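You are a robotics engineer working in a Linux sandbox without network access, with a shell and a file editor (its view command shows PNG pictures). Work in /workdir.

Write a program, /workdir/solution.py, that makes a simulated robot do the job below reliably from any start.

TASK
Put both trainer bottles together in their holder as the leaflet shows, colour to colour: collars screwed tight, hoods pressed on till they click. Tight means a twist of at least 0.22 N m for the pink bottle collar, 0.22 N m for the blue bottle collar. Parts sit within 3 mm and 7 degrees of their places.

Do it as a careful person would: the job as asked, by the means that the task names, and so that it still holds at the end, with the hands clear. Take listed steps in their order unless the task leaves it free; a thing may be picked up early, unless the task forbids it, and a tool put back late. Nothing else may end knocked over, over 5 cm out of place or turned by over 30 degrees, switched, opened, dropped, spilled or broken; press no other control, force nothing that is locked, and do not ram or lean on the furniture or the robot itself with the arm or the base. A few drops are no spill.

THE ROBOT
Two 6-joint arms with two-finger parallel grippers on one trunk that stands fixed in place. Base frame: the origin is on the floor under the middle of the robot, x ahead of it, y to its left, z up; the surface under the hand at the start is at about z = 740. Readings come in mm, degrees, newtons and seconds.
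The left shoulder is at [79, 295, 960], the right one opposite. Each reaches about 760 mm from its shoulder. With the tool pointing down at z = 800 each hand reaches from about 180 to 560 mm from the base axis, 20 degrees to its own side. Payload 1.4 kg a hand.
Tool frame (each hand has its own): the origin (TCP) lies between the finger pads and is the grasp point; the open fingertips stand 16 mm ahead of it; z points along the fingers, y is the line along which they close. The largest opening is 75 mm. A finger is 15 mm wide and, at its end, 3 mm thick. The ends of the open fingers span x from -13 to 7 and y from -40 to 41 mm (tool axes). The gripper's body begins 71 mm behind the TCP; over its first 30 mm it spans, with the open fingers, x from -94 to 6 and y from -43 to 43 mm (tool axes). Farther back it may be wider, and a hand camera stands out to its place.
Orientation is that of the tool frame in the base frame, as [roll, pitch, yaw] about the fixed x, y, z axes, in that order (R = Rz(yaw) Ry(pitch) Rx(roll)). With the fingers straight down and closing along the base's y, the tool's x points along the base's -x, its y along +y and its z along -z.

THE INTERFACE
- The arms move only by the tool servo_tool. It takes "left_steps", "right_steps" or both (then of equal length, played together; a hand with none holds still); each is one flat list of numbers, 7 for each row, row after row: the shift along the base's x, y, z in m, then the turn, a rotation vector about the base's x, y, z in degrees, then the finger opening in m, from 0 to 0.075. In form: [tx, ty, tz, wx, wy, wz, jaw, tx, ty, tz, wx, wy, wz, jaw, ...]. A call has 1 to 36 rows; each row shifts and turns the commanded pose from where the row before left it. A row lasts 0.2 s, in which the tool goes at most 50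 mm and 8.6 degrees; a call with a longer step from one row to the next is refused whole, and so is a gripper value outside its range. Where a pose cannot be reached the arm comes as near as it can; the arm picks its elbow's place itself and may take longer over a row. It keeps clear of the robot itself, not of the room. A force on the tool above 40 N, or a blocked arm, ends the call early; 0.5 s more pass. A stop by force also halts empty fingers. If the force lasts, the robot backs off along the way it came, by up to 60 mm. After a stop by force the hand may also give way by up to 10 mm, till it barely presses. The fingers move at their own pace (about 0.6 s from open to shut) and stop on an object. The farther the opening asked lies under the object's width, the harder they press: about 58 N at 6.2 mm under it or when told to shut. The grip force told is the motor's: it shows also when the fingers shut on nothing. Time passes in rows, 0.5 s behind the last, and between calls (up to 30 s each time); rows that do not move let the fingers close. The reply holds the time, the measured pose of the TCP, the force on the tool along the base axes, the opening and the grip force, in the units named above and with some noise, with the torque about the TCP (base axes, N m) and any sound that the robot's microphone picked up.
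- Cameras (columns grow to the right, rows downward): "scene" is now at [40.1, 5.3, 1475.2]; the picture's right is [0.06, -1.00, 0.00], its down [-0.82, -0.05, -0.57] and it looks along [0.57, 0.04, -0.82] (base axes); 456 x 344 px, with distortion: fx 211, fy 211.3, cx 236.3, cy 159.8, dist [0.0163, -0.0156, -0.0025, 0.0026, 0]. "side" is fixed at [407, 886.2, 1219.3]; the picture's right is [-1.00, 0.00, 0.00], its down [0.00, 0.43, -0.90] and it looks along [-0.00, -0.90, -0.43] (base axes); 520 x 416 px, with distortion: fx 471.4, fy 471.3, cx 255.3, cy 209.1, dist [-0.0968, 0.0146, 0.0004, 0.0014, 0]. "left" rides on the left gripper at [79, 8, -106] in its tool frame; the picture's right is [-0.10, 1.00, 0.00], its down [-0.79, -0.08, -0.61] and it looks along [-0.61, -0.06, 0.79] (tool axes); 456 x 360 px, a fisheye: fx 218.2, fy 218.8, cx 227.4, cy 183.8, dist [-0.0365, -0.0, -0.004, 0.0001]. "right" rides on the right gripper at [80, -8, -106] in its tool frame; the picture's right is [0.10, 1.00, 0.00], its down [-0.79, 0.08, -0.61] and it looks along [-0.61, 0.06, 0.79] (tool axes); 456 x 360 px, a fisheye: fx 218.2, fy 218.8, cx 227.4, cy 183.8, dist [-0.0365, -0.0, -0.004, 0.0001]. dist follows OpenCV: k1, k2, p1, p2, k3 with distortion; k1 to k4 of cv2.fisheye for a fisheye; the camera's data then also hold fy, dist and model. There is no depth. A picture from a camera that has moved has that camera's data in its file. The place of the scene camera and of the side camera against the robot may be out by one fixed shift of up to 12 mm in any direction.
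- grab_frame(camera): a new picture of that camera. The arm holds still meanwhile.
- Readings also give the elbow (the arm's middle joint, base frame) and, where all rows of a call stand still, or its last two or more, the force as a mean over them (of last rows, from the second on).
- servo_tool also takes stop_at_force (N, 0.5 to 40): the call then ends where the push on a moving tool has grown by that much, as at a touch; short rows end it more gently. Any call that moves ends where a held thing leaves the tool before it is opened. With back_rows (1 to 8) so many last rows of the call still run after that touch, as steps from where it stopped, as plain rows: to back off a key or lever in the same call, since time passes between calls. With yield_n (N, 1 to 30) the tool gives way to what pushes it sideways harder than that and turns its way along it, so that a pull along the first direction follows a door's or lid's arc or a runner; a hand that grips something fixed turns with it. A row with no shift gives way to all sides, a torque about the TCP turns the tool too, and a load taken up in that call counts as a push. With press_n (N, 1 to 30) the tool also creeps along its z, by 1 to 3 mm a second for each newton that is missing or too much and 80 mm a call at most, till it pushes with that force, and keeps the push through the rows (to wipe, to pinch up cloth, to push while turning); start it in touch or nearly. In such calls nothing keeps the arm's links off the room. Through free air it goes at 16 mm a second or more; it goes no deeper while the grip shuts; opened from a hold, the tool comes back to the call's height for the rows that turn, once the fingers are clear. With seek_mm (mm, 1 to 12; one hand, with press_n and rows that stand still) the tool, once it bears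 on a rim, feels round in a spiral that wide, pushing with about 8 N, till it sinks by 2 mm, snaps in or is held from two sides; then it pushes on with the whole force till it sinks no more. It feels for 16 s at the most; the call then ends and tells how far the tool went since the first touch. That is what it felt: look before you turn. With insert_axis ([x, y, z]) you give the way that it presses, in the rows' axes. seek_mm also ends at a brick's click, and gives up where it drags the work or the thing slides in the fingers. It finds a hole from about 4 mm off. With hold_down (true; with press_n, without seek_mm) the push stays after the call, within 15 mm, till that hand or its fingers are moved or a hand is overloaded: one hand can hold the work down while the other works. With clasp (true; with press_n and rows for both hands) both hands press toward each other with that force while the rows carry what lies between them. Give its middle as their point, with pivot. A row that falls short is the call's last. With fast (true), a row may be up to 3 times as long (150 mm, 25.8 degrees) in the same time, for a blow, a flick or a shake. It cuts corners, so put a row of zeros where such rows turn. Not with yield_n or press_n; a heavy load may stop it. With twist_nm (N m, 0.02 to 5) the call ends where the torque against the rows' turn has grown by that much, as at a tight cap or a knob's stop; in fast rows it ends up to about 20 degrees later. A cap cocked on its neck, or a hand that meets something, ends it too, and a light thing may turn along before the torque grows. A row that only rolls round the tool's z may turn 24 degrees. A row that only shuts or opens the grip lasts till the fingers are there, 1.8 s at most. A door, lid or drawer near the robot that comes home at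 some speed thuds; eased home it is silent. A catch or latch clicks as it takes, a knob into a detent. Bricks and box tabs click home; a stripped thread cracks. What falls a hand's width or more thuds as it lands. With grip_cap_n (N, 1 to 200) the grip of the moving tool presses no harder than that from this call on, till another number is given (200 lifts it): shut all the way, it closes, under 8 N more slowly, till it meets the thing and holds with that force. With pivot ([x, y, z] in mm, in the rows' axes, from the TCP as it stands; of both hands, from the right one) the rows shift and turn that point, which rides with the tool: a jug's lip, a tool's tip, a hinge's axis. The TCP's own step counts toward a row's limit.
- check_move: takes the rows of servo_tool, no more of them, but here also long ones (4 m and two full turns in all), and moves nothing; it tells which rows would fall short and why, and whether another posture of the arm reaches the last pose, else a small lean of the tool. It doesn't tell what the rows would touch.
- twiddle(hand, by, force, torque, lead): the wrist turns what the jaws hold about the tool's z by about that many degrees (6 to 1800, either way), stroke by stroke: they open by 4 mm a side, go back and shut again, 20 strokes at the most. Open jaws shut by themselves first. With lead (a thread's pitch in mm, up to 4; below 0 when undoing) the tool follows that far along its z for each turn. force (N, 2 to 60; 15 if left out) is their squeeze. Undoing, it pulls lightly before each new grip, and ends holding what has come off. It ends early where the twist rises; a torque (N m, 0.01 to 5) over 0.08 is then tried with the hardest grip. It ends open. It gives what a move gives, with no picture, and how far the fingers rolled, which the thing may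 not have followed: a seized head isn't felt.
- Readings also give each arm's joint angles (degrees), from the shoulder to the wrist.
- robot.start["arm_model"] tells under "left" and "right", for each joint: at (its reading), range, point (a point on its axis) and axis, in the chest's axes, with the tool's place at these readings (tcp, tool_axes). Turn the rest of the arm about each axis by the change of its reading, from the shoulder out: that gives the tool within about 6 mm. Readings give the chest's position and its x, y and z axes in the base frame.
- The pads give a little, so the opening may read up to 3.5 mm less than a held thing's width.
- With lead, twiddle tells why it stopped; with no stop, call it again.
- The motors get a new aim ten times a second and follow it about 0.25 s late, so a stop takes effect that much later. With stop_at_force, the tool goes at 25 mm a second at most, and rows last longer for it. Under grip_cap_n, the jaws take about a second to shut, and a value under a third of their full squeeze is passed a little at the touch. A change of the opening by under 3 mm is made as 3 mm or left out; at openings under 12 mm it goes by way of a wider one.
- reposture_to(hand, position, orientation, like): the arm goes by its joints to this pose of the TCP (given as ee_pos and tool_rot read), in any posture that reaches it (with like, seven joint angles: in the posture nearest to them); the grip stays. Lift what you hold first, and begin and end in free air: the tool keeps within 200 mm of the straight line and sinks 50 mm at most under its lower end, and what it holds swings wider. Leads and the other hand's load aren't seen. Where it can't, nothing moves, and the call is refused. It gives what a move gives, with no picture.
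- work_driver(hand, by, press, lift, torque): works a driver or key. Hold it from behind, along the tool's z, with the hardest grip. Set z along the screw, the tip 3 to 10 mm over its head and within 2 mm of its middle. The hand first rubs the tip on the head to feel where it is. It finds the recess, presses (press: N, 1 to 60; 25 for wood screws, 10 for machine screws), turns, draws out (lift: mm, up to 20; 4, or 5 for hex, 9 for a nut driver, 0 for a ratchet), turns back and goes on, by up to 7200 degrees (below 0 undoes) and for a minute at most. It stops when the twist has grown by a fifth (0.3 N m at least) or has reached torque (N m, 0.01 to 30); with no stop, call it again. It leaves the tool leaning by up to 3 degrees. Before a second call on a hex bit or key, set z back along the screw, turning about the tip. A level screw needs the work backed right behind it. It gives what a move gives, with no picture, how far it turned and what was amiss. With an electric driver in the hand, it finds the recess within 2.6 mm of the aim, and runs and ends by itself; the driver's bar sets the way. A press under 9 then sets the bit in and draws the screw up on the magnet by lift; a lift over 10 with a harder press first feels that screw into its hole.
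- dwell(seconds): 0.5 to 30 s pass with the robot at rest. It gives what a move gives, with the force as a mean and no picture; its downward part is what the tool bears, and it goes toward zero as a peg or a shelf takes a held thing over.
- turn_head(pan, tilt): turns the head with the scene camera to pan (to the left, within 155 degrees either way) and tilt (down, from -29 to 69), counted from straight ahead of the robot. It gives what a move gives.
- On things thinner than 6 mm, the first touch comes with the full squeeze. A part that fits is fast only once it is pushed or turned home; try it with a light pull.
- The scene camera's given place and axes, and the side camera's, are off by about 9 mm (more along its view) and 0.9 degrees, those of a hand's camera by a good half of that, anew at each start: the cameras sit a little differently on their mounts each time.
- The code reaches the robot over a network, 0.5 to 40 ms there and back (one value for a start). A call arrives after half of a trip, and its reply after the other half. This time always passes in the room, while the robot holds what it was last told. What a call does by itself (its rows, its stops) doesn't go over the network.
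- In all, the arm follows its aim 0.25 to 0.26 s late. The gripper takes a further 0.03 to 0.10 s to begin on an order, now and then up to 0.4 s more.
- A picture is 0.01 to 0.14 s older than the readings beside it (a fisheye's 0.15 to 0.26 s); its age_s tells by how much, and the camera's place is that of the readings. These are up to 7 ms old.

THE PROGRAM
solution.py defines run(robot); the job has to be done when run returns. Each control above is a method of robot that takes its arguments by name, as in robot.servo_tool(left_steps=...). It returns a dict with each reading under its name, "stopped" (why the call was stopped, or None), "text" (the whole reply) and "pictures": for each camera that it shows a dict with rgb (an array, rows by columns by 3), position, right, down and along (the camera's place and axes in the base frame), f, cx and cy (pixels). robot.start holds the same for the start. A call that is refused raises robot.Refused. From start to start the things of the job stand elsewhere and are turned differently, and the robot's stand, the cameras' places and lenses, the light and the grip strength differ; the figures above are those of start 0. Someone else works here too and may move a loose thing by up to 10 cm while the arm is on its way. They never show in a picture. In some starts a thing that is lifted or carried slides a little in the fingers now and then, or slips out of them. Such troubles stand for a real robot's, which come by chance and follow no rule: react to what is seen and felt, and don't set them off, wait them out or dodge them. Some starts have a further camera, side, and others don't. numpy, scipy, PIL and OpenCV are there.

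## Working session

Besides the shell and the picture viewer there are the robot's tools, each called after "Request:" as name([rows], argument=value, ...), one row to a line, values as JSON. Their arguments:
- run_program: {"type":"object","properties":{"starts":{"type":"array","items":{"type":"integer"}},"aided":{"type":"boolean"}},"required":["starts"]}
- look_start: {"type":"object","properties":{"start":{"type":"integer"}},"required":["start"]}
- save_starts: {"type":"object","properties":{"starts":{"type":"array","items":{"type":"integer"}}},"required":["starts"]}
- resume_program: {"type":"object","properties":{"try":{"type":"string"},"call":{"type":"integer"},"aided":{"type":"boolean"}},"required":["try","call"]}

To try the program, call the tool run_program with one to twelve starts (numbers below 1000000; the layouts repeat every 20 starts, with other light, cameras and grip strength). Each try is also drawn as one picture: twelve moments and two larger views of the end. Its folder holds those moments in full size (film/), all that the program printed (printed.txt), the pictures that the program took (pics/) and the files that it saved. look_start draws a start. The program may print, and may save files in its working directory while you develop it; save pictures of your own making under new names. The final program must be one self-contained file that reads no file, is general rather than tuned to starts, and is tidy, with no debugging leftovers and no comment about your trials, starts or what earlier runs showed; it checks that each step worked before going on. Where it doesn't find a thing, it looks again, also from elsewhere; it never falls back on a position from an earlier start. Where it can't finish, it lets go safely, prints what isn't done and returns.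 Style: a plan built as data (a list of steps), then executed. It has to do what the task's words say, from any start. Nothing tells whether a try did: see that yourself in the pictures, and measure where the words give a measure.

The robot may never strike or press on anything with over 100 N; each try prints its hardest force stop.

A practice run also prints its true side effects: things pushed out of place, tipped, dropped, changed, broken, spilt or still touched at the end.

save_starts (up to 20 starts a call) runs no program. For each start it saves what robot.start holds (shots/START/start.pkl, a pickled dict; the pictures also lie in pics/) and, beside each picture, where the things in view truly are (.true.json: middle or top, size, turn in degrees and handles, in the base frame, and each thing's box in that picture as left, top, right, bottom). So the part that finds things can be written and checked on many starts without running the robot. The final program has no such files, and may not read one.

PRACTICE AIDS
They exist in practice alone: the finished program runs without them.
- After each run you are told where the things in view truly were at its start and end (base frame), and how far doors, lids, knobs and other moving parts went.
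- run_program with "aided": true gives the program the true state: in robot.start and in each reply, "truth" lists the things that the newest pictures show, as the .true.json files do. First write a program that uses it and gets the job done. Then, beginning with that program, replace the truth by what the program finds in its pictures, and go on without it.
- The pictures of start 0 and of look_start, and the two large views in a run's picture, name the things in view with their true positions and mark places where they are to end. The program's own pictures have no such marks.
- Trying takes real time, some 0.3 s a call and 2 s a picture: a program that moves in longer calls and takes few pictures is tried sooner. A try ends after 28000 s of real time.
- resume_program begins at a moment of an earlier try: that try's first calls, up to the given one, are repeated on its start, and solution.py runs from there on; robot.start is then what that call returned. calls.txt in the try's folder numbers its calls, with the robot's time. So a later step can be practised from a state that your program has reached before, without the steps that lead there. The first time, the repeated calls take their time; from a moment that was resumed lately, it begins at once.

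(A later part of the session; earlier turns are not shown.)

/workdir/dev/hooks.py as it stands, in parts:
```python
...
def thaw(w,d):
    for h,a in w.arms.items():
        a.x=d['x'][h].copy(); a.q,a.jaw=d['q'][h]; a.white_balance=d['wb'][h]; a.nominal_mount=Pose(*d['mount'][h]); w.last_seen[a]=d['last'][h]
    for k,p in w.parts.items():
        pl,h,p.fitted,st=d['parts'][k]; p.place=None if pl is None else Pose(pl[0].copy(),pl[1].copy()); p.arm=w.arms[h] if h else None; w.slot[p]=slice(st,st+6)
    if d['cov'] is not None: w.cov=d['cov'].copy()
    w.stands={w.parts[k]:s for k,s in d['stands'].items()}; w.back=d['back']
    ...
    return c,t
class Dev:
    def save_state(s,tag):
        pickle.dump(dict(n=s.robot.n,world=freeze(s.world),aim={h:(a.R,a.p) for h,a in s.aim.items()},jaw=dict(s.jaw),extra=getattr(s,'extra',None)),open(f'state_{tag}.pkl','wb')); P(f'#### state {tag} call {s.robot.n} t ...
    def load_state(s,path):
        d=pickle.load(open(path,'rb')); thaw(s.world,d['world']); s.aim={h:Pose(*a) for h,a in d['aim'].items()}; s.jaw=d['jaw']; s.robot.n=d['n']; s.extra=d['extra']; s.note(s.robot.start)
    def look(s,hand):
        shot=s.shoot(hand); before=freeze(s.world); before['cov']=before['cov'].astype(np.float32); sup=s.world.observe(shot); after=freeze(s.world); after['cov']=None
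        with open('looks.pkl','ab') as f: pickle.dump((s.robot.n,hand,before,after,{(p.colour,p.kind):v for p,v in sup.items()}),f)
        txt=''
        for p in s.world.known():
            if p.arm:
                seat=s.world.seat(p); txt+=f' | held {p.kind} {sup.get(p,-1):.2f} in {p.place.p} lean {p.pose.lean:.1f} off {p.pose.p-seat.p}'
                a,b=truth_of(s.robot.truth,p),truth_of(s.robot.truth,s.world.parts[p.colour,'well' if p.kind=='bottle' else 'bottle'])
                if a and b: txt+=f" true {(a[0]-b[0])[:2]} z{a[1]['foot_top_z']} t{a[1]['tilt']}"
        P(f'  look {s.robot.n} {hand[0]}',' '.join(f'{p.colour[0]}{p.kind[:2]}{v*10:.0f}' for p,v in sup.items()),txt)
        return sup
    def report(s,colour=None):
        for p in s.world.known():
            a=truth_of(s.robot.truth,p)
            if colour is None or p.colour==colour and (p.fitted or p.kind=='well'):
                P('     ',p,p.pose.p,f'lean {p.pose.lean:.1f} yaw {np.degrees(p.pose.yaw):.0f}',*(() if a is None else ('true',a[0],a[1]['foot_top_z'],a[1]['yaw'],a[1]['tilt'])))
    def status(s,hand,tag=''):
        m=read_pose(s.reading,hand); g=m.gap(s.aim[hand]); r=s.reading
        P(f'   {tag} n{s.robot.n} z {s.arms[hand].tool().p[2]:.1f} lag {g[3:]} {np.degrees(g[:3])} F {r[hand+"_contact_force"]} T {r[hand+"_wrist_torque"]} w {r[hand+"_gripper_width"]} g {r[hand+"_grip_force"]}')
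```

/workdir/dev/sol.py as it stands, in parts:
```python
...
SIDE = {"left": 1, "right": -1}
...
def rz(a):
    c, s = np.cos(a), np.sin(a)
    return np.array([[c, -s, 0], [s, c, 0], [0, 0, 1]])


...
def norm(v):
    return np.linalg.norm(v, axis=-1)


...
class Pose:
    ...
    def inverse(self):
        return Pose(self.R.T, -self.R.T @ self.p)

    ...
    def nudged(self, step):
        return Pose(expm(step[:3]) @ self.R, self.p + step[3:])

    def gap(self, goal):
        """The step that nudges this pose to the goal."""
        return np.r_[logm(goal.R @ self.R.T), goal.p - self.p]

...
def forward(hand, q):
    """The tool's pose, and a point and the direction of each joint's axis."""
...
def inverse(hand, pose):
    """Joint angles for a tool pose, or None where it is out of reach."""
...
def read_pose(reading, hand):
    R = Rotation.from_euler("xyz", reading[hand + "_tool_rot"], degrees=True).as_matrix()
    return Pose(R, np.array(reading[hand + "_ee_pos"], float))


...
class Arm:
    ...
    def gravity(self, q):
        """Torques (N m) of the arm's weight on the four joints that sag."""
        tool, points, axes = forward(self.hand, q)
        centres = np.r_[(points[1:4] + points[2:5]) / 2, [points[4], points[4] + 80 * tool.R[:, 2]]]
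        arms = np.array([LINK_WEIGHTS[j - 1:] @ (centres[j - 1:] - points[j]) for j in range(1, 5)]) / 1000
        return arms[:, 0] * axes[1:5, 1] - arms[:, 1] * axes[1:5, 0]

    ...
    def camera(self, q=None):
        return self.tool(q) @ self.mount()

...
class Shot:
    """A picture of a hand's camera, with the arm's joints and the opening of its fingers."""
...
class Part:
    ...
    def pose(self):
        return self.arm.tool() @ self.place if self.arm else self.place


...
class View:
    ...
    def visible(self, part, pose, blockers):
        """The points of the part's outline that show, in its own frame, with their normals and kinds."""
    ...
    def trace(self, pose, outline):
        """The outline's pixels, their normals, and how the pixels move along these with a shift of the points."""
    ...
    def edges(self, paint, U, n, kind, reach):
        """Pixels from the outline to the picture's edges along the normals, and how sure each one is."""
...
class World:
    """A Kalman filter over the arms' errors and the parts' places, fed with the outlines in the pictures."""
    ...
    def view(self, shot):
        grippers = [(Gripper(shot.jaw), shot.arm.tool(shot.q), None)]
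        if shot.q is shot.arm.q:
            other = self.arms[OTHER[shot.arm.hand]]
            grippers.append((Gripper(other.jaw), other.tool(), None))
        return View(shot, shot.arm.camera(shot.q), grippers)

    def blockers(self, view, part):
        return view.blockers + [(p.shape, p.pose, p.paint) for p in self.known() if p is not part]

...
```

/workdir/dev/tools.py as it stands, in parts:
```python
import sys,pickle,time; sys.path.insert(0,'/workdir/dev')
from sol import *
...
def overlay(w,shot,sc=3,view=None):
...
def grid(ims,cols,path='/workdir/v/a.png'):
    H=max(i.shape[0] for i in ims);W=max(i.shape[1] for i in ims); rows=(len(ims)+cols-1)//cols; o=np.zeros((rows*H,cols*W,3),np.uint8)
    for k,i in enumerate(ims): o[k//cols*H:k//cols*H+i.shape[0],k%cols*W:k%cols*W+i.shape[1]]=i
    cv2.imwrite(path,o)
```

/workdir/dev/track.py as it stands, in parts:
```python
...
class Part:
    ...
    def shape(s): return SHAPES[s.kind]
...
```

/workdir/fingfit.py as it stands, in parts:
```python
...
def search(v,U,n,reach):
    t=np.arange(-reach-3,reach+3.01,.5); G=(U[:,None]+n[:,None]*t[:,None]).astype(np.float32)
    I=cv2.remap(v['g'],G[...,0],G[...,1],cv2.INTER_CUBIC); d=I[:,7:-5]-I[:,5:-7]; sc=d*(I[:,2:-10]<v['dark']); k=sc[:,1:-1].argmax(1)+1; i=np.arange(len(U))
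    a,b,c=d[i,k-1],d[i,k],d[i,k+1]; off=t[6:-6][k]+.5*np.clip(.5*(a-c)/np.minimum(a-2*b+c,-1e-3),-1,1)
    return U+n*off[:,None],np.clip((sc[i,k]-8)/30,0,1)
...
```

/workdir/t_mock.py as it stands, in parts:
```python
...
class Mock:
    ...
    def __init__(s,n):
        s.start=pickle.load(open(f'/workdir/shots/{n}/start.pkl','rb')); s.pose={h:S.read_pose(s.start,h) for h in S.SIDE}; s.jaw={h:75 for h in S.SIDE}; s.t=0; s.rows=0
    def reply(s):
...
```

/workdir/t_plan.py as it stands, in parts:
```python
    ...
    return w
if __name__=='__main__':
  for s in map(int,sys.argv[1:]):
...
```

```bash
cd /workdir && cat > lk.py <<'E'
import sys,pickle; sys.path.insert(0,'/workdir/dev')
from tools import *
import re
src=open('/workdir/dev/hooks.py').read()
exec(src[:src.index('class Dev')])
def load(f):
    out=[]
    with open(f,'rb') as h:
        while 1:
            try: out.append(pickle.load(h))
            except EOFError: return out
class Run:
    def __init__(s,d):
        s.d=d; s.calls={c[0]:c for c in load(d+'/calls.pkl')}; s.looks={l[0]:l for l in load(d+'/looks.pkl')}
        n=int(re.search(r'start(\d+)',d).group(1))
        s.start=pickle.load(open(d+'/start.pkl','rb')) if os.path.exists(d+'/start.pkl') else pickle.load(open(f'/workdir/shots/{n}/start.pkl','rb'))
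    def at(s,n,after=True):
        _,hand,b,a,sup=s.looks[n]; w=World(s.start); thaw(w,b)
        if after: thaw(w,a)
        arm=w.arms[hand]; return w,Shot(arm,cv2.imdecode(s.calls[n][3]['png'],1),arm.q,arm.jaw)
if __name__=='__main__':
    ims=[];runs={}
    for a in sys.argv[1:]:
        d,n=a.split(':'); r=runs.get(d) or runs.setdefault(d,Run('/workdir/runs/'+d)); raw=n.endswith('r'); n=int(n.rstrip('r')); w,s=r.at(n)
        im=np.ascontiguousarray(cv2.resize(s.rgb[:,:,::-1],None,fx=2,fy=2,interpolation=cv2.INTER_CUBIC)[::-1,::-1] if raw else overlay(w,s,2)); cv2.putText(im,a,(5,20),0,.7,(0,0,255),2); ims.append(im)
    grid(ims,2)
E
for s in 4 10 15; do grep -B3 Traceback runs/006_start$s/out.txt | cut -c1-200; done
```

```text
  look 63 r bwe9 bbo7 bri9 bte10 
  look 65 r bwe9 bbo6 bri9 bte10 
  look 67 r bwe8 bbo3 bri8 bte10 
Traceback (most recent call last):
Traceback (most recent call last):
Traceback (most recent call last):
```

```bash
cd /workdir && python3 lk.py 006_start4:67 006_start10:104 006_start15:66 006_start1:263
```

```text
(no output)
```

View /workdir/v/a.png

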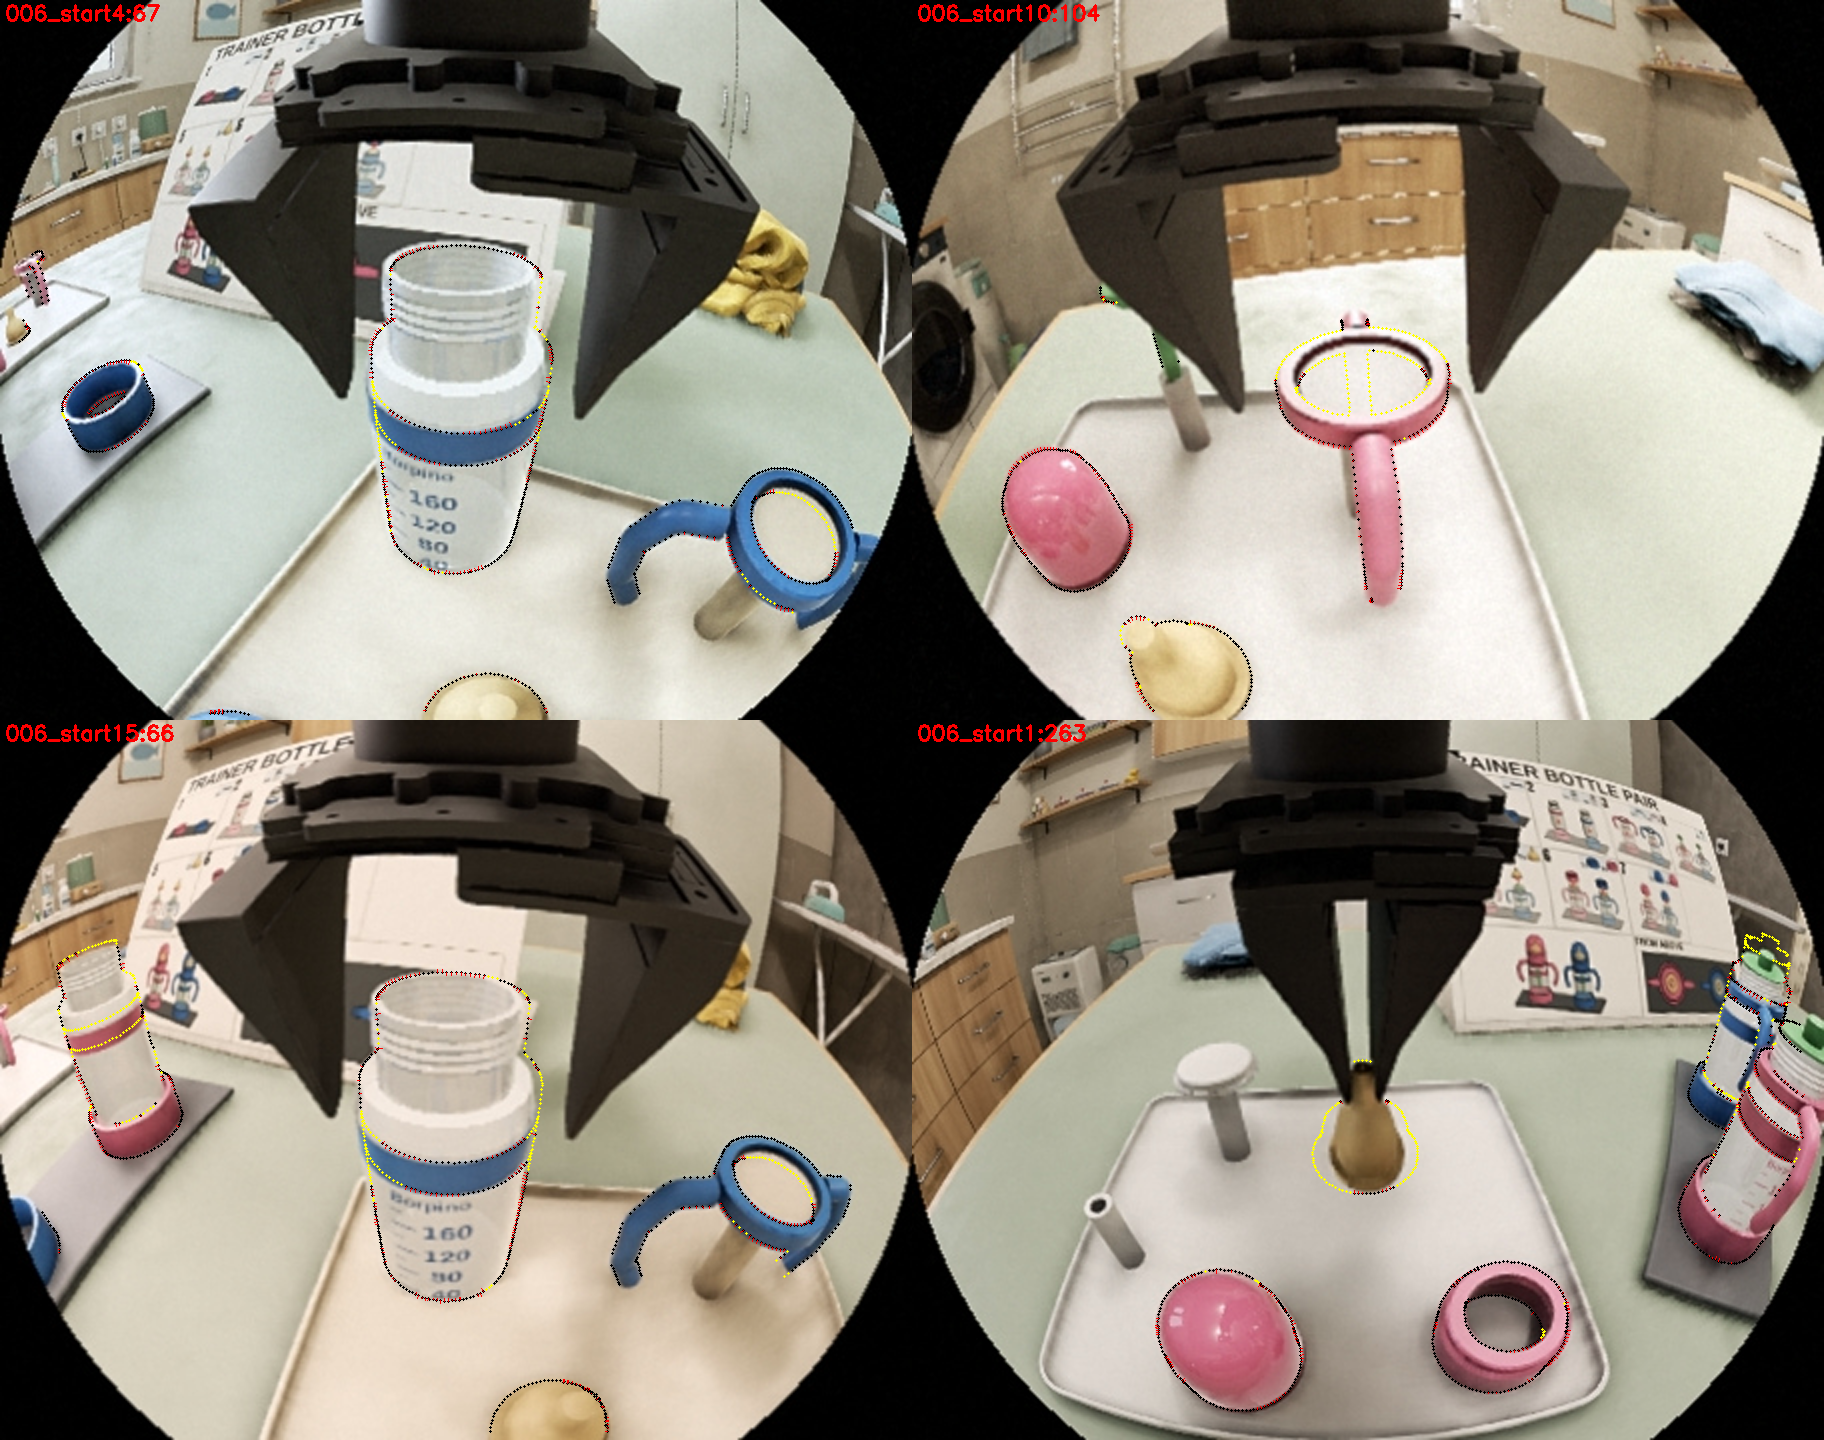

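```bash
cd /workdir && cat > t_lag.py <<'E'
from lk import *
import glob
def series(d):
    r=Run(d); aim={h:read_pose(r.start,h) for h in SIDE}; out={h:[] for h in SIDE}
    w=World(r.start)
    for n,name,kw,e in r.calls.values():
        if name!='servo_tool': continue
        for h in SIDE:
            if h+'_steps' in kw:
                rows=np.reshape(kw[h+'_steps'],(-1,7)); path=[inverse(h,aim[h])]
                for x in rows: aim[h]=aim[h].nudged(np.r_[np.radians(x[3:6]),x[:3]*1000]); path.append(inverse(h,aim[h]))
                if e['stopped']: aim[h]=read_pose(e,h); continue
                q=inverse(h,read_pose(e,h))
                out[h].append((n,np.degrees(path),np.degrees(q),w.arms[h].gravity(q),e[h+'_contact_force'],e[h+'_wrist_torque']))
    return out
if __name__=='__main__':
  np.set_printoptions(precision=2,formatter={'float':lambda x:'%6.2f'%x})
  o=series(sys.argv[1])
  for h in sys.argv[2:]:
    q0=None
    for n,path,q,g,F,T in o[h][:60]:
        mv=path[-1]-path[0]
        print(n,'%2d'%(len(path)-1),'mv',mv,'lag',path[-1]-q,'g',g[:2])
E
python3 t_lag.py runs/006_start1 left
```

```text
1  9 mv [ 19.44  -5.09   4.99  -4.94   0.79  19.22] lag [  0.15  -0.27   0.47  -0.28   0.22   0.15] g [  5.99   5.21]
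4 12 mv [ 28.71  -9.79  11.15  -5.69  22.81  61.80] lag [  0.29  -0.06   0.22   0.02   0.61   0.69] g [  4.61   5.31]
7 10 mv [-23.95  32.19 -37.83  14.55 -18.32  17.95] lag [ -0.36   0.51  -0.62   0.35  -0.48  -0.04] g [  8.95   5.11]
10 11 mv [-15.51 -24.01  33.35 -37.17  16.63 -50.99] lag [ -0.12  -0.59   0.35  -0.28   0.37  -0.29] g [  6.30   5.71]
13 11 mv [-20.87  15.91 -21.94  19.80 -25.69 -49.86] lag [ -0.07  -0.09   0.39  -0.04  -0.21  -0.28] g [  8.29   5.47]
16 11 mv [  0.87 -18.14  18.98   6.53 -14.68 -53.47] lag [ -0.14  -0.13   0.10   0.23  -0.18  -0.48] g [  5.46   5.27]
19 13 mv [ 21.27  31.69 -23.64 -19.43  17.39  67.01] lag [  0.04   0.04   0.16  -0.52   0.43   0.24] g [ 10.06   5.45]
23  3 mv [  0.24   1.22   3.95  -5.43   0.28   0.37] lag [  0.08   0.03   0.10   0.01   0.40   0.22] g [ 10.11   5.35]
25  6 mv [  0.05   3.47   4.07  -7.05  -0.01  -0.03] lag [  0.04   0.21   0.06  -0.23   0.34   0.12] g [ 10.25   5.10]
27  2 mv [  0.03   0.33  -0.23  -0.17  -0.01  -0.09] lag [  0.04   0.18   0.13  -0.45   0.32  -0.01] g [ 10.29   5.10]
28  3 mv [  0.00   0.00   0.00   0.00   0.00   0.00] lag [ -0.06  -0.01   0.37  -0.50   0.15   0.09] g [ 10.31   5.10]
29  7 mv [  0.03  -4.87  -8.04  13.05  -0.16  -0.12] lag [ -0.08  -0.19   0.33  -0.34  -0.03  -0.08] g [ 10.10   5.45]
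31  8 mv [-24.83 -14.11  24.50 -10.52   1.90   5.03] lag [  0.04  -0.43   0.18  -0.15  -0.02   0.06] g [  7.97   5.16]
34  3 mv [ -0.05   0.60   2.00  -3.38   0.06  -0.08] lag [  0.00  -0.19   0.53  -0.62   0.10   0.01] g [  7.97   5.11]
37  3 mv [  0.03   1.04   1.03  -2.01   0.07   0.01] lag [ -0.03  -0.26   0.53  -0.50   0.08   0.05] g [  8.04   5.03]
40  2 mv [  0.02   0.07  -0.11   0.01   0.03   0.01] lag [ -0.00  -0.23   0.55  -0.59   0.11   0.07] g [  8.05   5.03]
43  4 mv [  0.00   0.60   0.65  -1.26   0.00   0.00] lag [ -0.13  -0.04   0.41  -0.43   0.19   0.04] g [  8.06   4.98]
44  4 mv [  0.00   0.42   0.43  -0.85   0.00   0.00] lag [ -0.06  -0.17   0.54  -0.65   0.12   0.11] g [  8.10   4.94]
45  5 mv [  0.00   1.00   0.92  -1.91   0.00   0.00] lag [ -0.03  -0.26   0.62  -0.53   0.09   0.04] g [  8.16   4.86]
46  4 mv [  0.00   0.58   0.48  -1.06   0.00   0.00] lag [ -0.15  -0.12   0.66  -0.80   0.09   0.02] g [  8.18   4.82]
47  3 mv [  0.00   0.36   0.28  -0.63   0.00   0.00] lag [ -0.03  -0.04   0.61  -0.85   0.10   0.04] g [  8.19   4.79]
48  3 mv [  0.00   0.36   0.27  -0.63   0.00   0.00] lag [  0.00   0.16   0.89  -1.22   0.21   0.07] g [  8.21   4.78]
51  3 mv [  0.00   0.00   0.00   0.00   0.00   0.00] lag [  0.01   0.10   0.22  -0.58   0.21   0.08] g [  8.18   4.75]
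52  6 mv [ -0.01  -6.61  -7.82  14.68  -0.21  -0.08] lag [ -0.05   0.08  -0.21   0.22  -0.02  -0.05] g [  7.81   5.30]
56 13 mv [-15.30   0.20  23.03 -38.51   2.59   2.86] lag [ -0.32   0.41   0.04  -0.77  -0.06   0.16] g [  7.13   4.63]
93 26 mv [ 53.56  20.80 -55.36  62.89 -21.98 -70.98] lag [  0.15   0.22  -0.14  -0.30  -0.29   0.07] g [ 10.43   5.19]
97  5 mv [  0.15   3.58   8.05 -11.83  -0.28   0.04] lag [  0.09   0.14   0.47  -0.64  -0.41   0.08] g [ 10.63   4.97]
99  3 mv [  0.04   1.58   2.08  -3.42  -0.13   0.11] lag [  0.13  -0.07   0.65  -0.49  -0.37   0.14] g [ 10.71   4.85]
101  2 mv [  0.02  -0.19   0.25   0.13   0.06   0.06] lag [  0.07  -0.24   0.50  -0.39  -0.25   0.25] g [ 10.68   4.83]
102  2 mv [ -0.07  -0.17  -0.14   0.10   0.13   0.11] lag [  0.09  -0.42   0.80  -0.71  -0.12   0.34] g [ 10.70   4.85]
103  3 mv [  0.00   0.00   0.00   0.00   0.00   0.00] lag [  0.13  -0.31   0.78  -0.71  -0.04   0.16] g [ 10.69   4.85]
104  8 mv [ -0.17  -4.64 -10.09  14.98   0.04  -0.20] lag [  0.08  -0.45   0.54  -0.42  -0.06  -0.01] g [ 10.52   5.18]
106 21 mv [-37.34 -19.97  28.85 -19.76  27.60  90.24] lag [ -0.13  -0.36   0.51  -0.58   0.13  -0.07] g [  8.03   5.29]
109  3 mv [  0.10   0.84   1.96  -2.71   0.59  -0.45] lag [ -0.01   0.18   0.14  -0.36   0.17  -0.09] g [  8.01   5.22]
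112  3 mv [  0.24   1.07   0.68  -1.38   0.19   0.01] lag [ -0.10   0.15   0.16  -0.36   0.01  -0.08] g [  8.10   5.16]
115  2 mv [  0.05   0.06   0.15  -0.27  -0.20   0.05] lag [ -0.03  -0.27   0.59  -0.64  -0.16   0.06] g [  8.15   5.15]
118  2 mv [  0.14  -0.45   0.49  -0.35  -0.14   0.14] lag [  0.01  -0.70   0.89  -0.74  -0.15   0.12] g [  8.15   5.14]
121  2 mv [  0.09  -0.45   0.28  -0.13   0.00   0.09] lag [ -0.03  -0.14   0.24  -0.20  -0.21   0.19] g [  8.03   5.17]
124  2 mv [ -0.04   0.51  -0.63   0.55  -0.03   0.08] lag [ -0.07  -0.23   0.40  -0.02  -0.14  -0.04] g [  8.11   5.17]
125  4 mv [  0.00   0.39   0.63  -1.01   0.00   0.00] lag [  0.00   0.08   0.46  -0.47  -0.08   0.01] g [  8.10   5.14]
126  4 mv [  0.00   0.34   0.51  -0.85   0.00   0.00] lag [ -0.02   0.04   0.20  -0.22  -0.18  -0.01] g [  8.11   5.10]
127  4 mv [  0.00   0.35   0.50  -0.85   0.00   0.00] lag [ -0.06   0.04   0.28  -0.29  -0.16   0.04] g [  8.14   5.08]
128  4 mv [  0.00   0.46   0.60  -1.06   0.00   0.00] lag [ -0.00   0.19   0.24  -0.36  -0.08   0.01] g [  8.14   5.04]
129  4 mv [  0.00   0.38   0.47  -0.85   0.00   0.00] lag [ -0.01   0.09   0.30  -0.36  -0.15   0.09] g [  8.18   5.01]
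130  3 mv [  0.00   0.29   0.34  -0.63   0.00   0.00] lag [ -0.10   0.21   0.23  -0.43  -0.17   0.01] g [  8.18   4.98]
131  3 mv [  0.00   0.30   0.33  -0.63   0.00   0.00] lag [ -0.06   0.06   0.23  -0.26  -0.16   0.05] g [  8.21   4.95]
132  3 mv [  0.00   0.31   0.33  -0.63   0.00   0.00] lag [ -0.01   0.27   0.12  -0.15  -0.17   0.03] g [  8.20   4.94]
135  3 mv [  0.00   0.00   0.00   0.00   0.00   0.00] lag [ -0.03   0.25  -0.11   0.11  -0.15   0.10] g [  8.20   4.93]
136  4 mv [  0.05  -3.16  -3.71   6.62   0.15  -0.09] lag [ -0.04  -0.01  -0.11   0.12  -0.01  -0.04] g [  8.04   5.17]
140 12 mv [ 20.51   7.51 -26.07  27.69  26.23  51.16] lag [ -0.06  -0.18   0.68  -0.41   0.27   0.11] g [  9.19   5.27]
179 18 mv [ 27.24  -9.76  18.75 -19.67 -35.46 -73.64] lag [  0.11  -0.18   0.37  -0.53  -0.48  -0.22] g [  8.03   5.45]
183  4 mv [  0.18   3.82   9.16 -13.29  -0.46  -0.13] lag [ -0.15   0.16   0.49  -0.66  -0.51  -0.48] g [  8.19   5.13]
185  3 mv [ -0.22   1.90   1.83  -3.39  -0.02  -0.24] lag [ -0.12  -0.03   0.88  -0.54  -0.53  -0.10] g [  8.34   4.99]
187  2 mv [ -0.16  -0.00   0.04   0.30   0.06   0.04] lag [ -0.15   0.16   0.54   0.16  -0.44   0.06] g [  8.31   4.99]
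188  2 mv [ -0.03   0.18  -0.33   0.69   0.09   0.16] lag [ -0.14  -0.04   0.79   0.15  -0.37   0.08] g [  8.36   4.99]
189  3 mv [  0.00   0.00   0.00   0.00   0.00   0.00] lag [  0.07   0.31   0.32   1.18  -0.21   0.09] g [  8.33   5.00]
190  8 mv [ -0.13  -5.91 -10.82  14.92   0.19  -0.15] lag [ -0.15  -0.31   0.41  -0.11  -0.12  -0.04] g [  8.08   5.48]
192 12 mv [-48.73  -2.25 -12.38  15.54   1.09   0.95] lag [ -0.16   0.19  -0.15   0.00  -0.16  -0.23] g [  7.76   5.56]
195  3 mv [ -0.12  -0.52   3.63  -4.15  -0.34  -0.00] lag [ -0.15  -0.20   0.59  -0.86  -0.25  -0.29] g [  7.76   5.58]
198  2 mv [ -0.10   0.02   1.77  -1.98  -0.15  -0.05] lag [ -0.17  -0.21   0.57  -0.82  -0.29  -0.26] g [  7.77   5.58]
```

```bash
cd /workdir && cat > t_lag2.py <<'E'
from t_lag import *
np.set_printoptions(precision=2,formatter={'float':lambda x:'%6.2f'%x})
D=[]
for d in sorted(glob.glob('runs/006_*')):
    o=series(d)
    for h in SIDE:
        prev=None
        for n,path,q,g,F,T in o[h]:
            f=lambda q:forward(h,np.radians(q))[0]
            lag=f(q).gap(f(path[-1])); mv=f(path[0]).gap(f(path[-1])); R=rz(np.radians(q[0]))
            cur=(R.T@lag[3:],path[-1]-q,norm(mv[3:]))
            if prev is not None: D.append((d,h,n,R.T@mv[3:],cur[0],prev[0],path[-1]-path[0],cur[1],prev[1],prev[2],F))
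            prev=cur
for name,lo,hi,plo,phi in (('tiny',.01,3,0,999),('short',3,15,0,999),('mid',15,80,0,80),('mid after long',5,80,80,999),('long',80,999,0,999)):
    S=[x for x in D if lo<norm(x[3])<hi and plo<=x[9]<phi and x[10][2]<3.5]
    L=np.array([x[4] for x in S]); Pv=np.array([x[5] for x in S]); M=np.array([x[3] for x in S])
    print(name,len(S),'mean',L.mean(0),'std',L.std(0),'trim err',np.sqrt(((L-Pv)**2).mean(0)))
    for k in range(3):
        A=np.c_[Pv[:,k],np.ones(len(S)),M[:,k]/np.maximum(norm(M),1)]; c=np.linalg.lstsq(A,L[:,k],rcond=None)[0]; print('    ',k,c,'%.2f'%(L[:,k]-A@c).std())
S=[x for x in D if .01<norm(x[3])<80 and x[10][2]<3.5]
L=np.array([x[7] for x in S]); Pv=np.array([x[8] for x in S]); M=np.array([x[6] for x in S])
for k in range(6):
    A=np.c_[Pv[:,k],np.ones(len(S)),np.tanh(M[:,k]/.3),np.tanh(M[:,k]/3)]; c=np.linalg.lstsq(A,L[:,k],rcond=None)[0]; print('j',k,c,'%.2f'%(L[:,k]-A@c).std(),L[:,k].std())
E
python3 t_lag2.py
```

```text
Traceback (most recent call last):
  File "/workdir/t_lag2.py", line 5, in <module>
    o=series(d)
  File "/workdir/t_lag.py", line 4, in series
    r=Run(d); aim={h:read_pose(r.start,h) for h in SIDE}; out={h:[] for h in SIDE}
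  File "/workdir/lk.py", line 14, in __init__
    s.d=d; s.calls={c[0]:c for c in load(d+'/calls.pkl')}; s.looks={l[0]:l for l in load(d+'/looks.pkl')}
                                                                                    ~~~~^^^^^^^^^^^^^^^^
  File "/workdir/lk.py", line 8, in load
    with open(f,'rb') as h:
         ~~~~^^^^^^^^
FileNotFoundError: [Errno 2] No such file or directory: 'runs/006_start2/looks.pkl'
```

```bash
cd /workdir && sed -i "s/^    out=\[\]$/    out=[]\n    if not os.path.exists(f): return out/" lk.py && python3 t_lag2.py
```

```text
tiny 35 mean [ -0.23  -0.17  -0.57] std [  1.37   0.90   1.33] trim err [  0.77   0.62   1.08]
     0 [  1.09  -0.16  -0.15] 0.74
     1 [  0.68   0.02   0.58] 0.50
     2 [  0.74   0.19   0.09] 0.94
short 58 mean [ -0.05  -0.05  -0.77] std [  0.76   0.95   1.23] trim err [  0.70   0.53   1.19]
     0 [  0.58   0.02  -0.36] 0.55
     1 [  0.88  -0.00  -1.20] 0.50
     2 [  0.57  -0.59  -0.03] 0.96
mid 40 mean [ -0.35  -0.19  -0.66] std [  1.00   0.92   1.43] trim err [  1.50   0.89   2.25]
     0 [  0.30  -0.28   6.16] 0.88
     1 [  0.50  -0.08  -5.85] 0.73
     2 [ -0.04  -0.83   1.12] 0.90
mid after long 24 mean [  0.21  -0.21  -1.22] std [  0.92   0.85   1.39] trim err [  1.21   0.97   1.49]
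     0 [  0.36   0.13  -1.37] 0.85
     1 [  0.33  -0.04   1.98] 0.70
     2 [  0.38  56.03  57.58] 1.02
long 87 mean [  0.00  -0.05  -0.19] std [  1.09   0.99   1.01] trim err [  1.22   1.42   1.50]
     0 [  0.26  -0.04   0.36] 1.03
     1 [ -0.13  -0.06   0.32] 0.96
     2 [ -0.10  -0.17   0.56] 1.00
j 0 [  0.62  -0.00  -0.01   0.02] 0.09 0.12306226891088286
j 1 [  0.68  -0.10   0.12   0.08] 0.17 0.332951111414863
j 2 [  0.69   0.12   0.02   0.05] 0.32 0.49054430932687987
j 3 [  0.41  -0.15   0.24  -0.04] 0.30 0.3994424646624394
j 4 [  0.72  -0.00   0.17   0.06] 0.11 0.23984280790657422
j 5 [  0.58  -0.00   0.16   0.23] 0.10 0.1862551541506135
```

```bash
cd /workdir && cat > t_res.py <<'E'
from lk import *
import glob,collections
acc=collections.defaultdict(list)
for d in sys.argv[1:]:
    r=Run(d)
    for n in r.looks:
        w,s=r.at(n); view=w.view(s); sup=r.looks[n][4]
        for k,v in sup.items():
            p=w.parts[k]; pose=p.pose; dist=norm(pose.p-view.camera.p)
            if v<.35 or dist>300: continue
            X,N,kind=o=view.visible(p,pose,w.blockers(view,p))
            if len(X)<10: continue
            U,nn,G=view.trace(pose,o); off,sure=view.edges(p.paint,U,nn,kind,3)
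            mm=off/np.maximum((G*(N@pose.R.T)).sum(1),1e-3)
            rr=np.hypot(X[:,0],X[:,1]); nr=(N[:,:2]*X[:,:2]).sum(1)/np.maximum(rr,1e-6)
            for i in range(len(X)):
                if rr[i]>28 and p.kind=='ring': key=(p.kind,'h',int(X[i,2]//15*15),0)
                else:
                    c=np.argmin(norm(p.shape.corners-[rr[i],X[i,2]])); at=norm(p.shape.corners[c]-[rr[i],X[i,2]])<.05
                    key=(p.kind,'c' if at else 's',tuple(p.shape.corners[c]) if at else (round(rr[i]/3)*3,int(X[i,2]//10*10)),int(np.round(np.degrees(np.arctan2(N[i,2],nr[i]))/60)*60))
                acc[key].append((mm[i],sure[i],p.colour=='pink'))
for k in sorted(acc,key=str):
    a=np.array(acc[k]); g=a[:,1]>.15
    if len(a)>150: print(k[0],k[1],np.array(k[2]),k[3],len(a),'found %.2f'%g.mean(),' '.join('%5.2f'%np.median(a[g&(a[:,2]==c),0]) if (g&(a[:,2]==c)).sum()>10 else '  -  ' for c in (1,0)))
E
python3 t_res.py runs/006_start{1,4,10,15}
```

```text
bottle c [ 17.5 112. ] 120 407 found 0.98  0.28 -0.63
bottle c [ 20.2 112. ] 0 755 found 0.85 -0.18  0.06
bottle c [ 20.2 112. ] 60 4119 found 0.88  0.26  0.21
bottle c [25.5  0. ] -60 1083 found 0.92 -0.77 -0.44
bottle c [25.5  0. ] 0 516 found 0.89  0.09  0.09
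bottle c [26.5  2. ] 0 2494 found 0.86 -0.00 -0.06
bottle c [26.5 88.3] 0 934 found 0.70 -0.69 -0.99
bottle c [26.5 88.3] 60 452 found 0.87 -0.65 -0.53
bottle c [26.9 66.4] -60 4179 found 0.98 -0.01  0.15
bottle c [26.9 66.4] 0 2631 found 0.99 -0.04 -0.11
bottle c [26.9 78.6] 120 4115 found 0.97  0.15  0.11
bottle c [26.9 78.6] 180 2138 found 0.69  0.30  0.45
bottle s [ 21 100] 0 1369 found 0.92  0.08  0.25
bottle s [ 21 110] 0 236 found 0.86 -0.10 -0.07
bottle s [21 90] 0 430 found 0.95 -0.01 -0.02
bottle s [24 90] 60 280 found 0.84 -0.67 -0.48
bottle s [27  0] 0 1012 found 0.87 -0.06  0.01
bottle s [27 10] 0 1387 found 0.87 -0.01 -0.06
bottle s [27 20] 0 1842 found 0.92 -0.06 -0.10
bottle s [27 30] 0 1721 found 0.91 -0.04 -0.12
bottle s [27 40] 0 1863 found 0.85 -0.09 -0.24
bottle s [27 50] 0 1869 found 0.59 -0.11 -0.25
bottle s [27 60] 0 1625 found 0.43 -0.08 -0.01
bottle s [27 70] 0 1545 found 0.60  0.04  0.12
bottle s [27 80] 0 901 found 0.74 -0.40 -0.53
bottle s [27 80] 60 169 found 0.93 -0.63 -0.74
collar c [16.3 24.8] 120 209 found 0.81  0.08 -0.09
collar c [16.3 24.8] 180 309 found 0.71 -0.09 -0.09
collar c [21.3  0. ] -120 470 found 0.57  0.05 -0.34
collar c [23.2 24.8] 0 356 found 0.99  0.52  0.09
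collar c [23.2 24.8] 60 684 found 1.00  0.09 -0.02
collar c [25.5  0. ] 0 785 found 1.00  0.24  0.09
collar c [25.5 18.5] 0 524 found 0.99  0.75  0.56
collar s [24  0] 0 214 found 1.00 -0.19  0.15
collar s [24 10] 0 200 found 1.00  0.20  0.20
hood c [21.8 35. ] 0 196 found 1.00  0.17 -0.21
hood c [21.8 35. ] 60 345 found 1.00  0.01 -0.35
hood c [24.3 28. ] 0 187 found 1.00 -0.56 -0.60
hood c [25.8  0. ] 0 571 found 0.99  0.14  0.25
hood s [24 20] 0 245 found 1.00 -0.67 -0.54
hood s [27  0] 0 207 found 0.97 -0.04 -0.60
hood s [27 10] 0 209 found 0.99 -0.18 -0.84
ring c [20.5  0. ] -120 1306 found 0.86 -1.24 -0.80
ring c [20.5  0. ] -180 461 found 0.99  0.07 -0.36
ring c [20.5  6. ] 120 1008 found 0.97  0.58  0.42
ring c [20.5  6. ] 180 531 found 0.98  0.43  0.24
ring c [26.  0.] -60 1758 found 0.98  0.61  0.55
ring c [26.  0.] 0 1230 found 0.99  0.32  0.23
ring c [26.  6.] 0 942 found 0.92  0.25 -0.01
ring c [26.  6.] 60 1743 found 0.89  0.22 -0.02
ring h -15 0 2422 found 0.97  0.20  0.19
ring h -30 0 1567 found 0.96  0.18  0.16
ring h -45 0 1567 found 0.94  0.21  0.22
ring h -60 0 980 found 0.87  0.00  0.01
ring h 0 0 1276 found 0.94  0.25  0.21
ring s [27  0] 0 401 found 0.98  0.22  0.14
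straw c [20.3 85.6] -60 914 found 0.78 -0.28 -0.25
straw c [20.3 85.6] 0 403 found 0.98 -0.11 -0.33
straw c [20.3 88. ] 0 355 found 0.95  0.05  0.06
straw c [20.3 88. ] 60 986 found 0.94  0.01  0.11
straw c [ 7.3 98. ] 60 396 found 0.98 -0.11  0.19
straw s [ 3 40] 0 151 found 1.00  0.11  0.07
straw s [ 3 50] 0 338 found 1.00  0.13  0.22
straw s [ 3 60] 0 318 found 0.98  0.25  0.18
teat c [14.5 17. ] 0 305 found 0.99  0.33  0.15
teat c [20.  0.] -60 195 found 1.00 -0.12 -0.14
teat c [20.  0.] 0 493 found 0.97  0.32  0.26
teat c [20.   2.7] 0 1222 found 1.00  0.42  0.39
well c [27.8 28. ] 120 1106 found 0.99 -0.88 -0.69
well c [27.8 28. ] 180 1931 found 0.94 -0.25 -0.49
well c [27.8  6. ] -120 839 found 0.93 -0.83 -0.92
well c [27.8  6. ] -180 720 found 0.73 -0.06 -0.27
well c [32.4 28. ] 0 2753 found 0.93 -0.38 -0.44
well c [32.4 28. ] 60 2502 found 0.94 -0.54 -0.48
well c [32.4  6. ] -60 2940 found 1.00 -0.73 -0.59
well c [32.4  6. ] 0 4347 found 1.00 -0.07  0.06
well s [33  0] 0 626 found 0.95  0.49  0.52
well s [33 10] 0 1611 found 0.93  0.17  0.04
well s [33 20] 0 1286 found 0.99 -0.36 -0.60
```

```bash
cd /workdir && python3 - <<'E'
from lk import *
r=Run('runs/006_start1')
for n in range(257,264):
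    c=r.calls[n]
    if c[1]=='servo_tool': print(n,{k:v for k,v in c[2].items() if 'steps' not in k},c[3]['text'][:700],'\n')
for t in r.calls[263][3]['truth']: print(t)
E
ls runs/006_start1; cat runs/006_start1/calls.txt | tail -5 | cut -c1-200
```

```text
257 {} time_s: 246.6
left_ee_pos: [427.1, 320.0, 778.8]
left_tool_rot: [179.1, 17.9, 178.3]
left_contact_force: [-0.5, 0.2, 0.9]
left_wrist_torque: [0.0, 0.03, -0.03]
left_gripper_width: 36.0
left_grip_force: 0.1
left_joint angles: [-2.8, 29.1, 0.0, 116.9, 16.0, 89.5, -4.3]
left_elbow: [208.0, 306.9, 1191.1]
right_ee_pos: [307.9, 16.5, 936.5]
right_tool_rot: [178.1, 39.1, -119.9]
right_contact_force: [1.1, 1.3, 0.5]
right_wrist_torque: [-0.02, 0.03, 0.01]
right_gripper_width: 74.9
right_grip_force: 0.2
right_joint angles: [49.3, 5.5, 0.0, 114.7, 21.4, 81.3, -8.5]
right_elbow: [90.0, -266.0, 1223.1]
left joints allow a turn about the tool's z of: [120.0, -120.0]
chest position: [-0.1, 0.0, 960.1]
ch 

259 {} time_s: 247.6
left_ee_pos: [427.2, 320.8, 778.3]
left_tool_rot: [179.2, 17.6, 178.4]
left_contact_force: [-1.6, 0.6, 1.4]
left_wrist_torque: [0.0, -0.03, 0.01]
left_gripper_width: 36.0
left_grip_force: 0.1
left_joint angles: [-3.0, 29.5, 0.0, 116.4, 16.5, 89.4, -4.4]
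left_elbow: [209.9, 307.8, 1190.0]
right_ee_pos: [307.9, 16.5, 936.5]
right_tool_rot: [178.1, 39.1, -119.9]
right_contact_force: [2.0, 1.0, -0.4]
right_wrist_torque: [-0.01, -0.03, -0.04]
right_gripper_width: 74.9
right_grip_force: 0.0
right_joint angles: [49.3, 5.5, 0.0, 114.7, 21.4, 81.3, -8.5]
right_elbow: [90.0, -266.0, 1223.1]
left joints allow a turn about the tool's z of: [120.0, -120.0]
chest position: [-0.1, 0.0, 960.1] 

260 {} time_s: 248.5
left_ee_pos: [427.6, 320.8, 779.1]
left_tool_rot: [179.2, 17.7, 178.4]
left_contact_force: [0.5, -0.4, -0.1]
left_wrist_torque: [-0.02, -0.06, -0.01]
left_gripper_width: 36.0
left_grip_force: 0.1
left_joint angles: [-3.0, 29.4, 0.0, 116.4, 16.5, 89.4, -4.4]
left_elbow: [209.0, 307.8, 1190.1]
right_ee_pos: [307.9, 16.5, 936.5]
right_tool_rot: [178.1, 39.1, -119.9]
right_contact_force: [1.6, 0.0, 0.9]
right_wrist_torque: [0.0, -0.01, -0.06]
right_gripper_width: 74.9
right_grip_force: 0.1
right_joint angles: [49.3, 5.5, 0.0, 114.7, 21.4, 81.3, -8.5]
right_elbow: [90.0, -266.0, 1223.1]
left joints allow a turn about the tool's z of: [120.0, -130.0]
chest position: [-0.1, 0.0, 960.1 

261 {'grip_cap_n': 7} time_s: 251.5
left_ee_pos: [427.9, 320.6, 780.3]
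left_tool_rot: [179.4, 17.8, 178.4]
left_contact_force: [1.0, -0.7, 3.8]
left_mean force: [0.12, -0.16, 1.62]
left_wrist_torque: [0.02, 0.02, 0.01]
left_gripper_width: 7.4
left_grip_force: 32.7
left_joint angles: [-3.0, 29.1, 0.0, 116.4, 16.6, 89.2, -4.4]
left_elbow: [208.0, 307.8, 1191.0]
right_ee_pos: [307.8, 16.4, 936.5]
right_tool_rot: [178.1, 39.1, -119.9]
right_contact_force: [0.6, 2.0, -0.9]
right_mean force: [1.06, 1.19, 0.2]
right_wrist_torque: [-0.02, 0.02, -0.01]
right_gripper_width: 74.9
right_grip_force: 0.1
right_joint angles: [49.3, 5.5, 0.0, 114.7, 21.4, 81.3, -8.5]
right_elbow: [90.0, -266.0, 1223.1]
left joints allow a turn a 

262 {} time_s: 253.2
left_ee_pos: [428.5, 320.1, 835.3]
left_tool_rot: [179.4, 17.6, 178.4]
left_contact_force: [0.2, -0.3, -1.2]
left_wrist_torque: [0.01, 0.03, 0.0]
left_gripper_width: 7.2
left_grip_force: 32.4
left_joint angles: [-3.0, 22.2, 0.0, 111.7, 28.5, 89.2, -4.4]
left_elbow: [179.9, 306.0, 1204.0]
right_ee_pos: [307.8, 16.4, 936.5]
right_tool_rot: [178.1, 39.1, -119.9]
right_contact_force: [2.0, 0.6, -0.2]
right_wrist_torque: [0.0, -0.05, -0.03]
right_gripper_width: 74.9
right_grip_force: 0.0
right_joint angles: [49.3, 5.5, 0.0, 114.7, 21.4, 81.3, -8.5]
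right_elbow: [90.0, -266.0, 1223.1]
left joints allow a turn about the tool's z of: [110.0, -130.0]
chest position: [-0.1, 0.0, 960.1]
c 

{'name': 'twin bottle holder', 'centre': [436.0, 78.0, 754.0], 'size': [250.0, 90.0, 28.0], 'yaw': -42.0, 'tilt': 0, 'foot_top_z': [740.0, 768.0]}
{'name': 'pink trainer bottle', 'centre': [388.0, 122.0, 804.0], 'size': [54.0, 54.0, 112.0], 'yaw': -121.0, 'tilt': 0, 'foot_top_z': [748.0, 860.0]}
{'name': 'pink handle ring', 'centre': [388.0, 122.0, 812.0], 'size': [117.0, 51.0, 63.0], 'yaw': 138.0, 'tilt': 0, 'foot_top_z': [781.0, 844.0]}
{'name': 'vent straw', 'centre': [387.0, 122.0, 824.0], 'size': [41.0, 41.0, 98.0], 'yaw': -135.0, 'tilt': 0, 'foot_top_z': [775.0, 872.0]}
{'name': 'wide teat', 'centre': [426.0, 322.0, 819.0], 'size': [39.0, 39.0, 40.0], 'yaw': -92.0, 'tilt': 1, 'foot_top_z': [798.0, 839.0]}
{'name': 'blue trainer bottle', 'centre': [485.0, 35.0, 804.0], 'size': [54.0, 54.0, 112.0], 'yaw': 84.0, 'tilt': 0, 'foot_top_z': [748.0, 860.0]}
{'name': 'blue handle ring', 'centre': [485.0, 34.0, 812.0], 'size': [117.0, 51.0, 63.0], 'yaw': -43.0, 'tilt': 0, 'foot_top_z': [781.0, 844.0]}
{'name': 'vent straw', 'centre': [492.0, 29.0, 828.0], 'size': [41.0, 41.0, 98.0], 'yaw': -55.0, 'tilt': 11, 'foot_top_z': [775.0, 880.0]}
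{'name': 'wide teat', 'centre': [430.0, -193.0, 764.0], 'size': [39.0, 39.0, 40.0], 'yaw': -94.0, 'tilt': 0, 'foot_top_z': [744.0, 784.0]}
{'name': 'pink bottle collar', 'centre': [365.0, 273.0, 756.0], 'size': [52.0, 51.0, 25.0], 'yaw': -91.0, 'tilt': 0, 'foot_top_z': [744.0, 769.0]}
{'name': 'pink teat hood', 'centre': [365.0, 376.0, 766.0], 'size': [54.0, 52.0, 44.0], 'yaw': -91.0, 'tilt': 0, 'foot_top_z': [744.0, 788.0]}
{'name': 'blue bottle collar', 'centre': [374.0, -139.0, 756.0], 'size': [52.0, 51.0, 25.0], 'yaw': -94.0, 'tilt': 0, 'foot_top_z': [744.0, 769.0]}
{'name': 'blue teat hood', 'centre': [365.0, -242.0, 766.0], 'size': [54.0, 52.0, 44.0], 'yaw': -94.0, 'tilt': 0, 'foot_top_z': [744.0, 788.0]}
{'name': 'white bottle tray', 'centre': [435.0, 349.0, 773.0], 'size': [240.0, 220.0, 66.0], 'yaw': -91.0, 'tilt': 0, 'foot_top_z': [740.0, 806.0]}
{'name': 'cream bottle tray', 'centre': [437.0, -222.0, 773.0], 'size': [240.0, 220.0, 66.0], 'yaw': -94.0, 'tilt': 0, 'foot_top_z': [740.0, 806.0]}
{'name': 'steamer rudder', 'centre': [408.0, 144.0, 491.0], 'size': [37.0, 14.0, 50.0], 'yaw': 0.0, 'tilt': 2, 'foot_top_z': [465.0, 516.0]}
calls.pkl
calls.txt
film
film.png
looks.pkl
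out.txt
pics
printed.txt
solution.py
state_done_blue_bottle.pkl
state_done_blue_ring.pkl
state_done_blue_straw.pkl
state_done_pink_bottle.pkl
state_done_pink_ring.pkl
state_done_pink_straw.pkl
state_down_blue_bottle.pkl
state_down_blue_ring.pkl
state_down_blue_straw.pkl
state_down_pink_bottle.pkl
state_down_pink_ring.pkl
state_down_pink_straw.pkl
state_hover_blue_bottle.pkl
state_hover_blue_ring.pkl
state_hover_blue_straw.pkl
state_hover_pink_bottle.pkl
state_hover_pink_ring.pkl
state_hover_pink_straw.pkl
state_survey.pkl
259 247.6 s servo_tool
260 248.5 s servo_tool
261 251.5 s servo_tool
262 253.2 s servo_tool
263 253.2 s grab_frame
```

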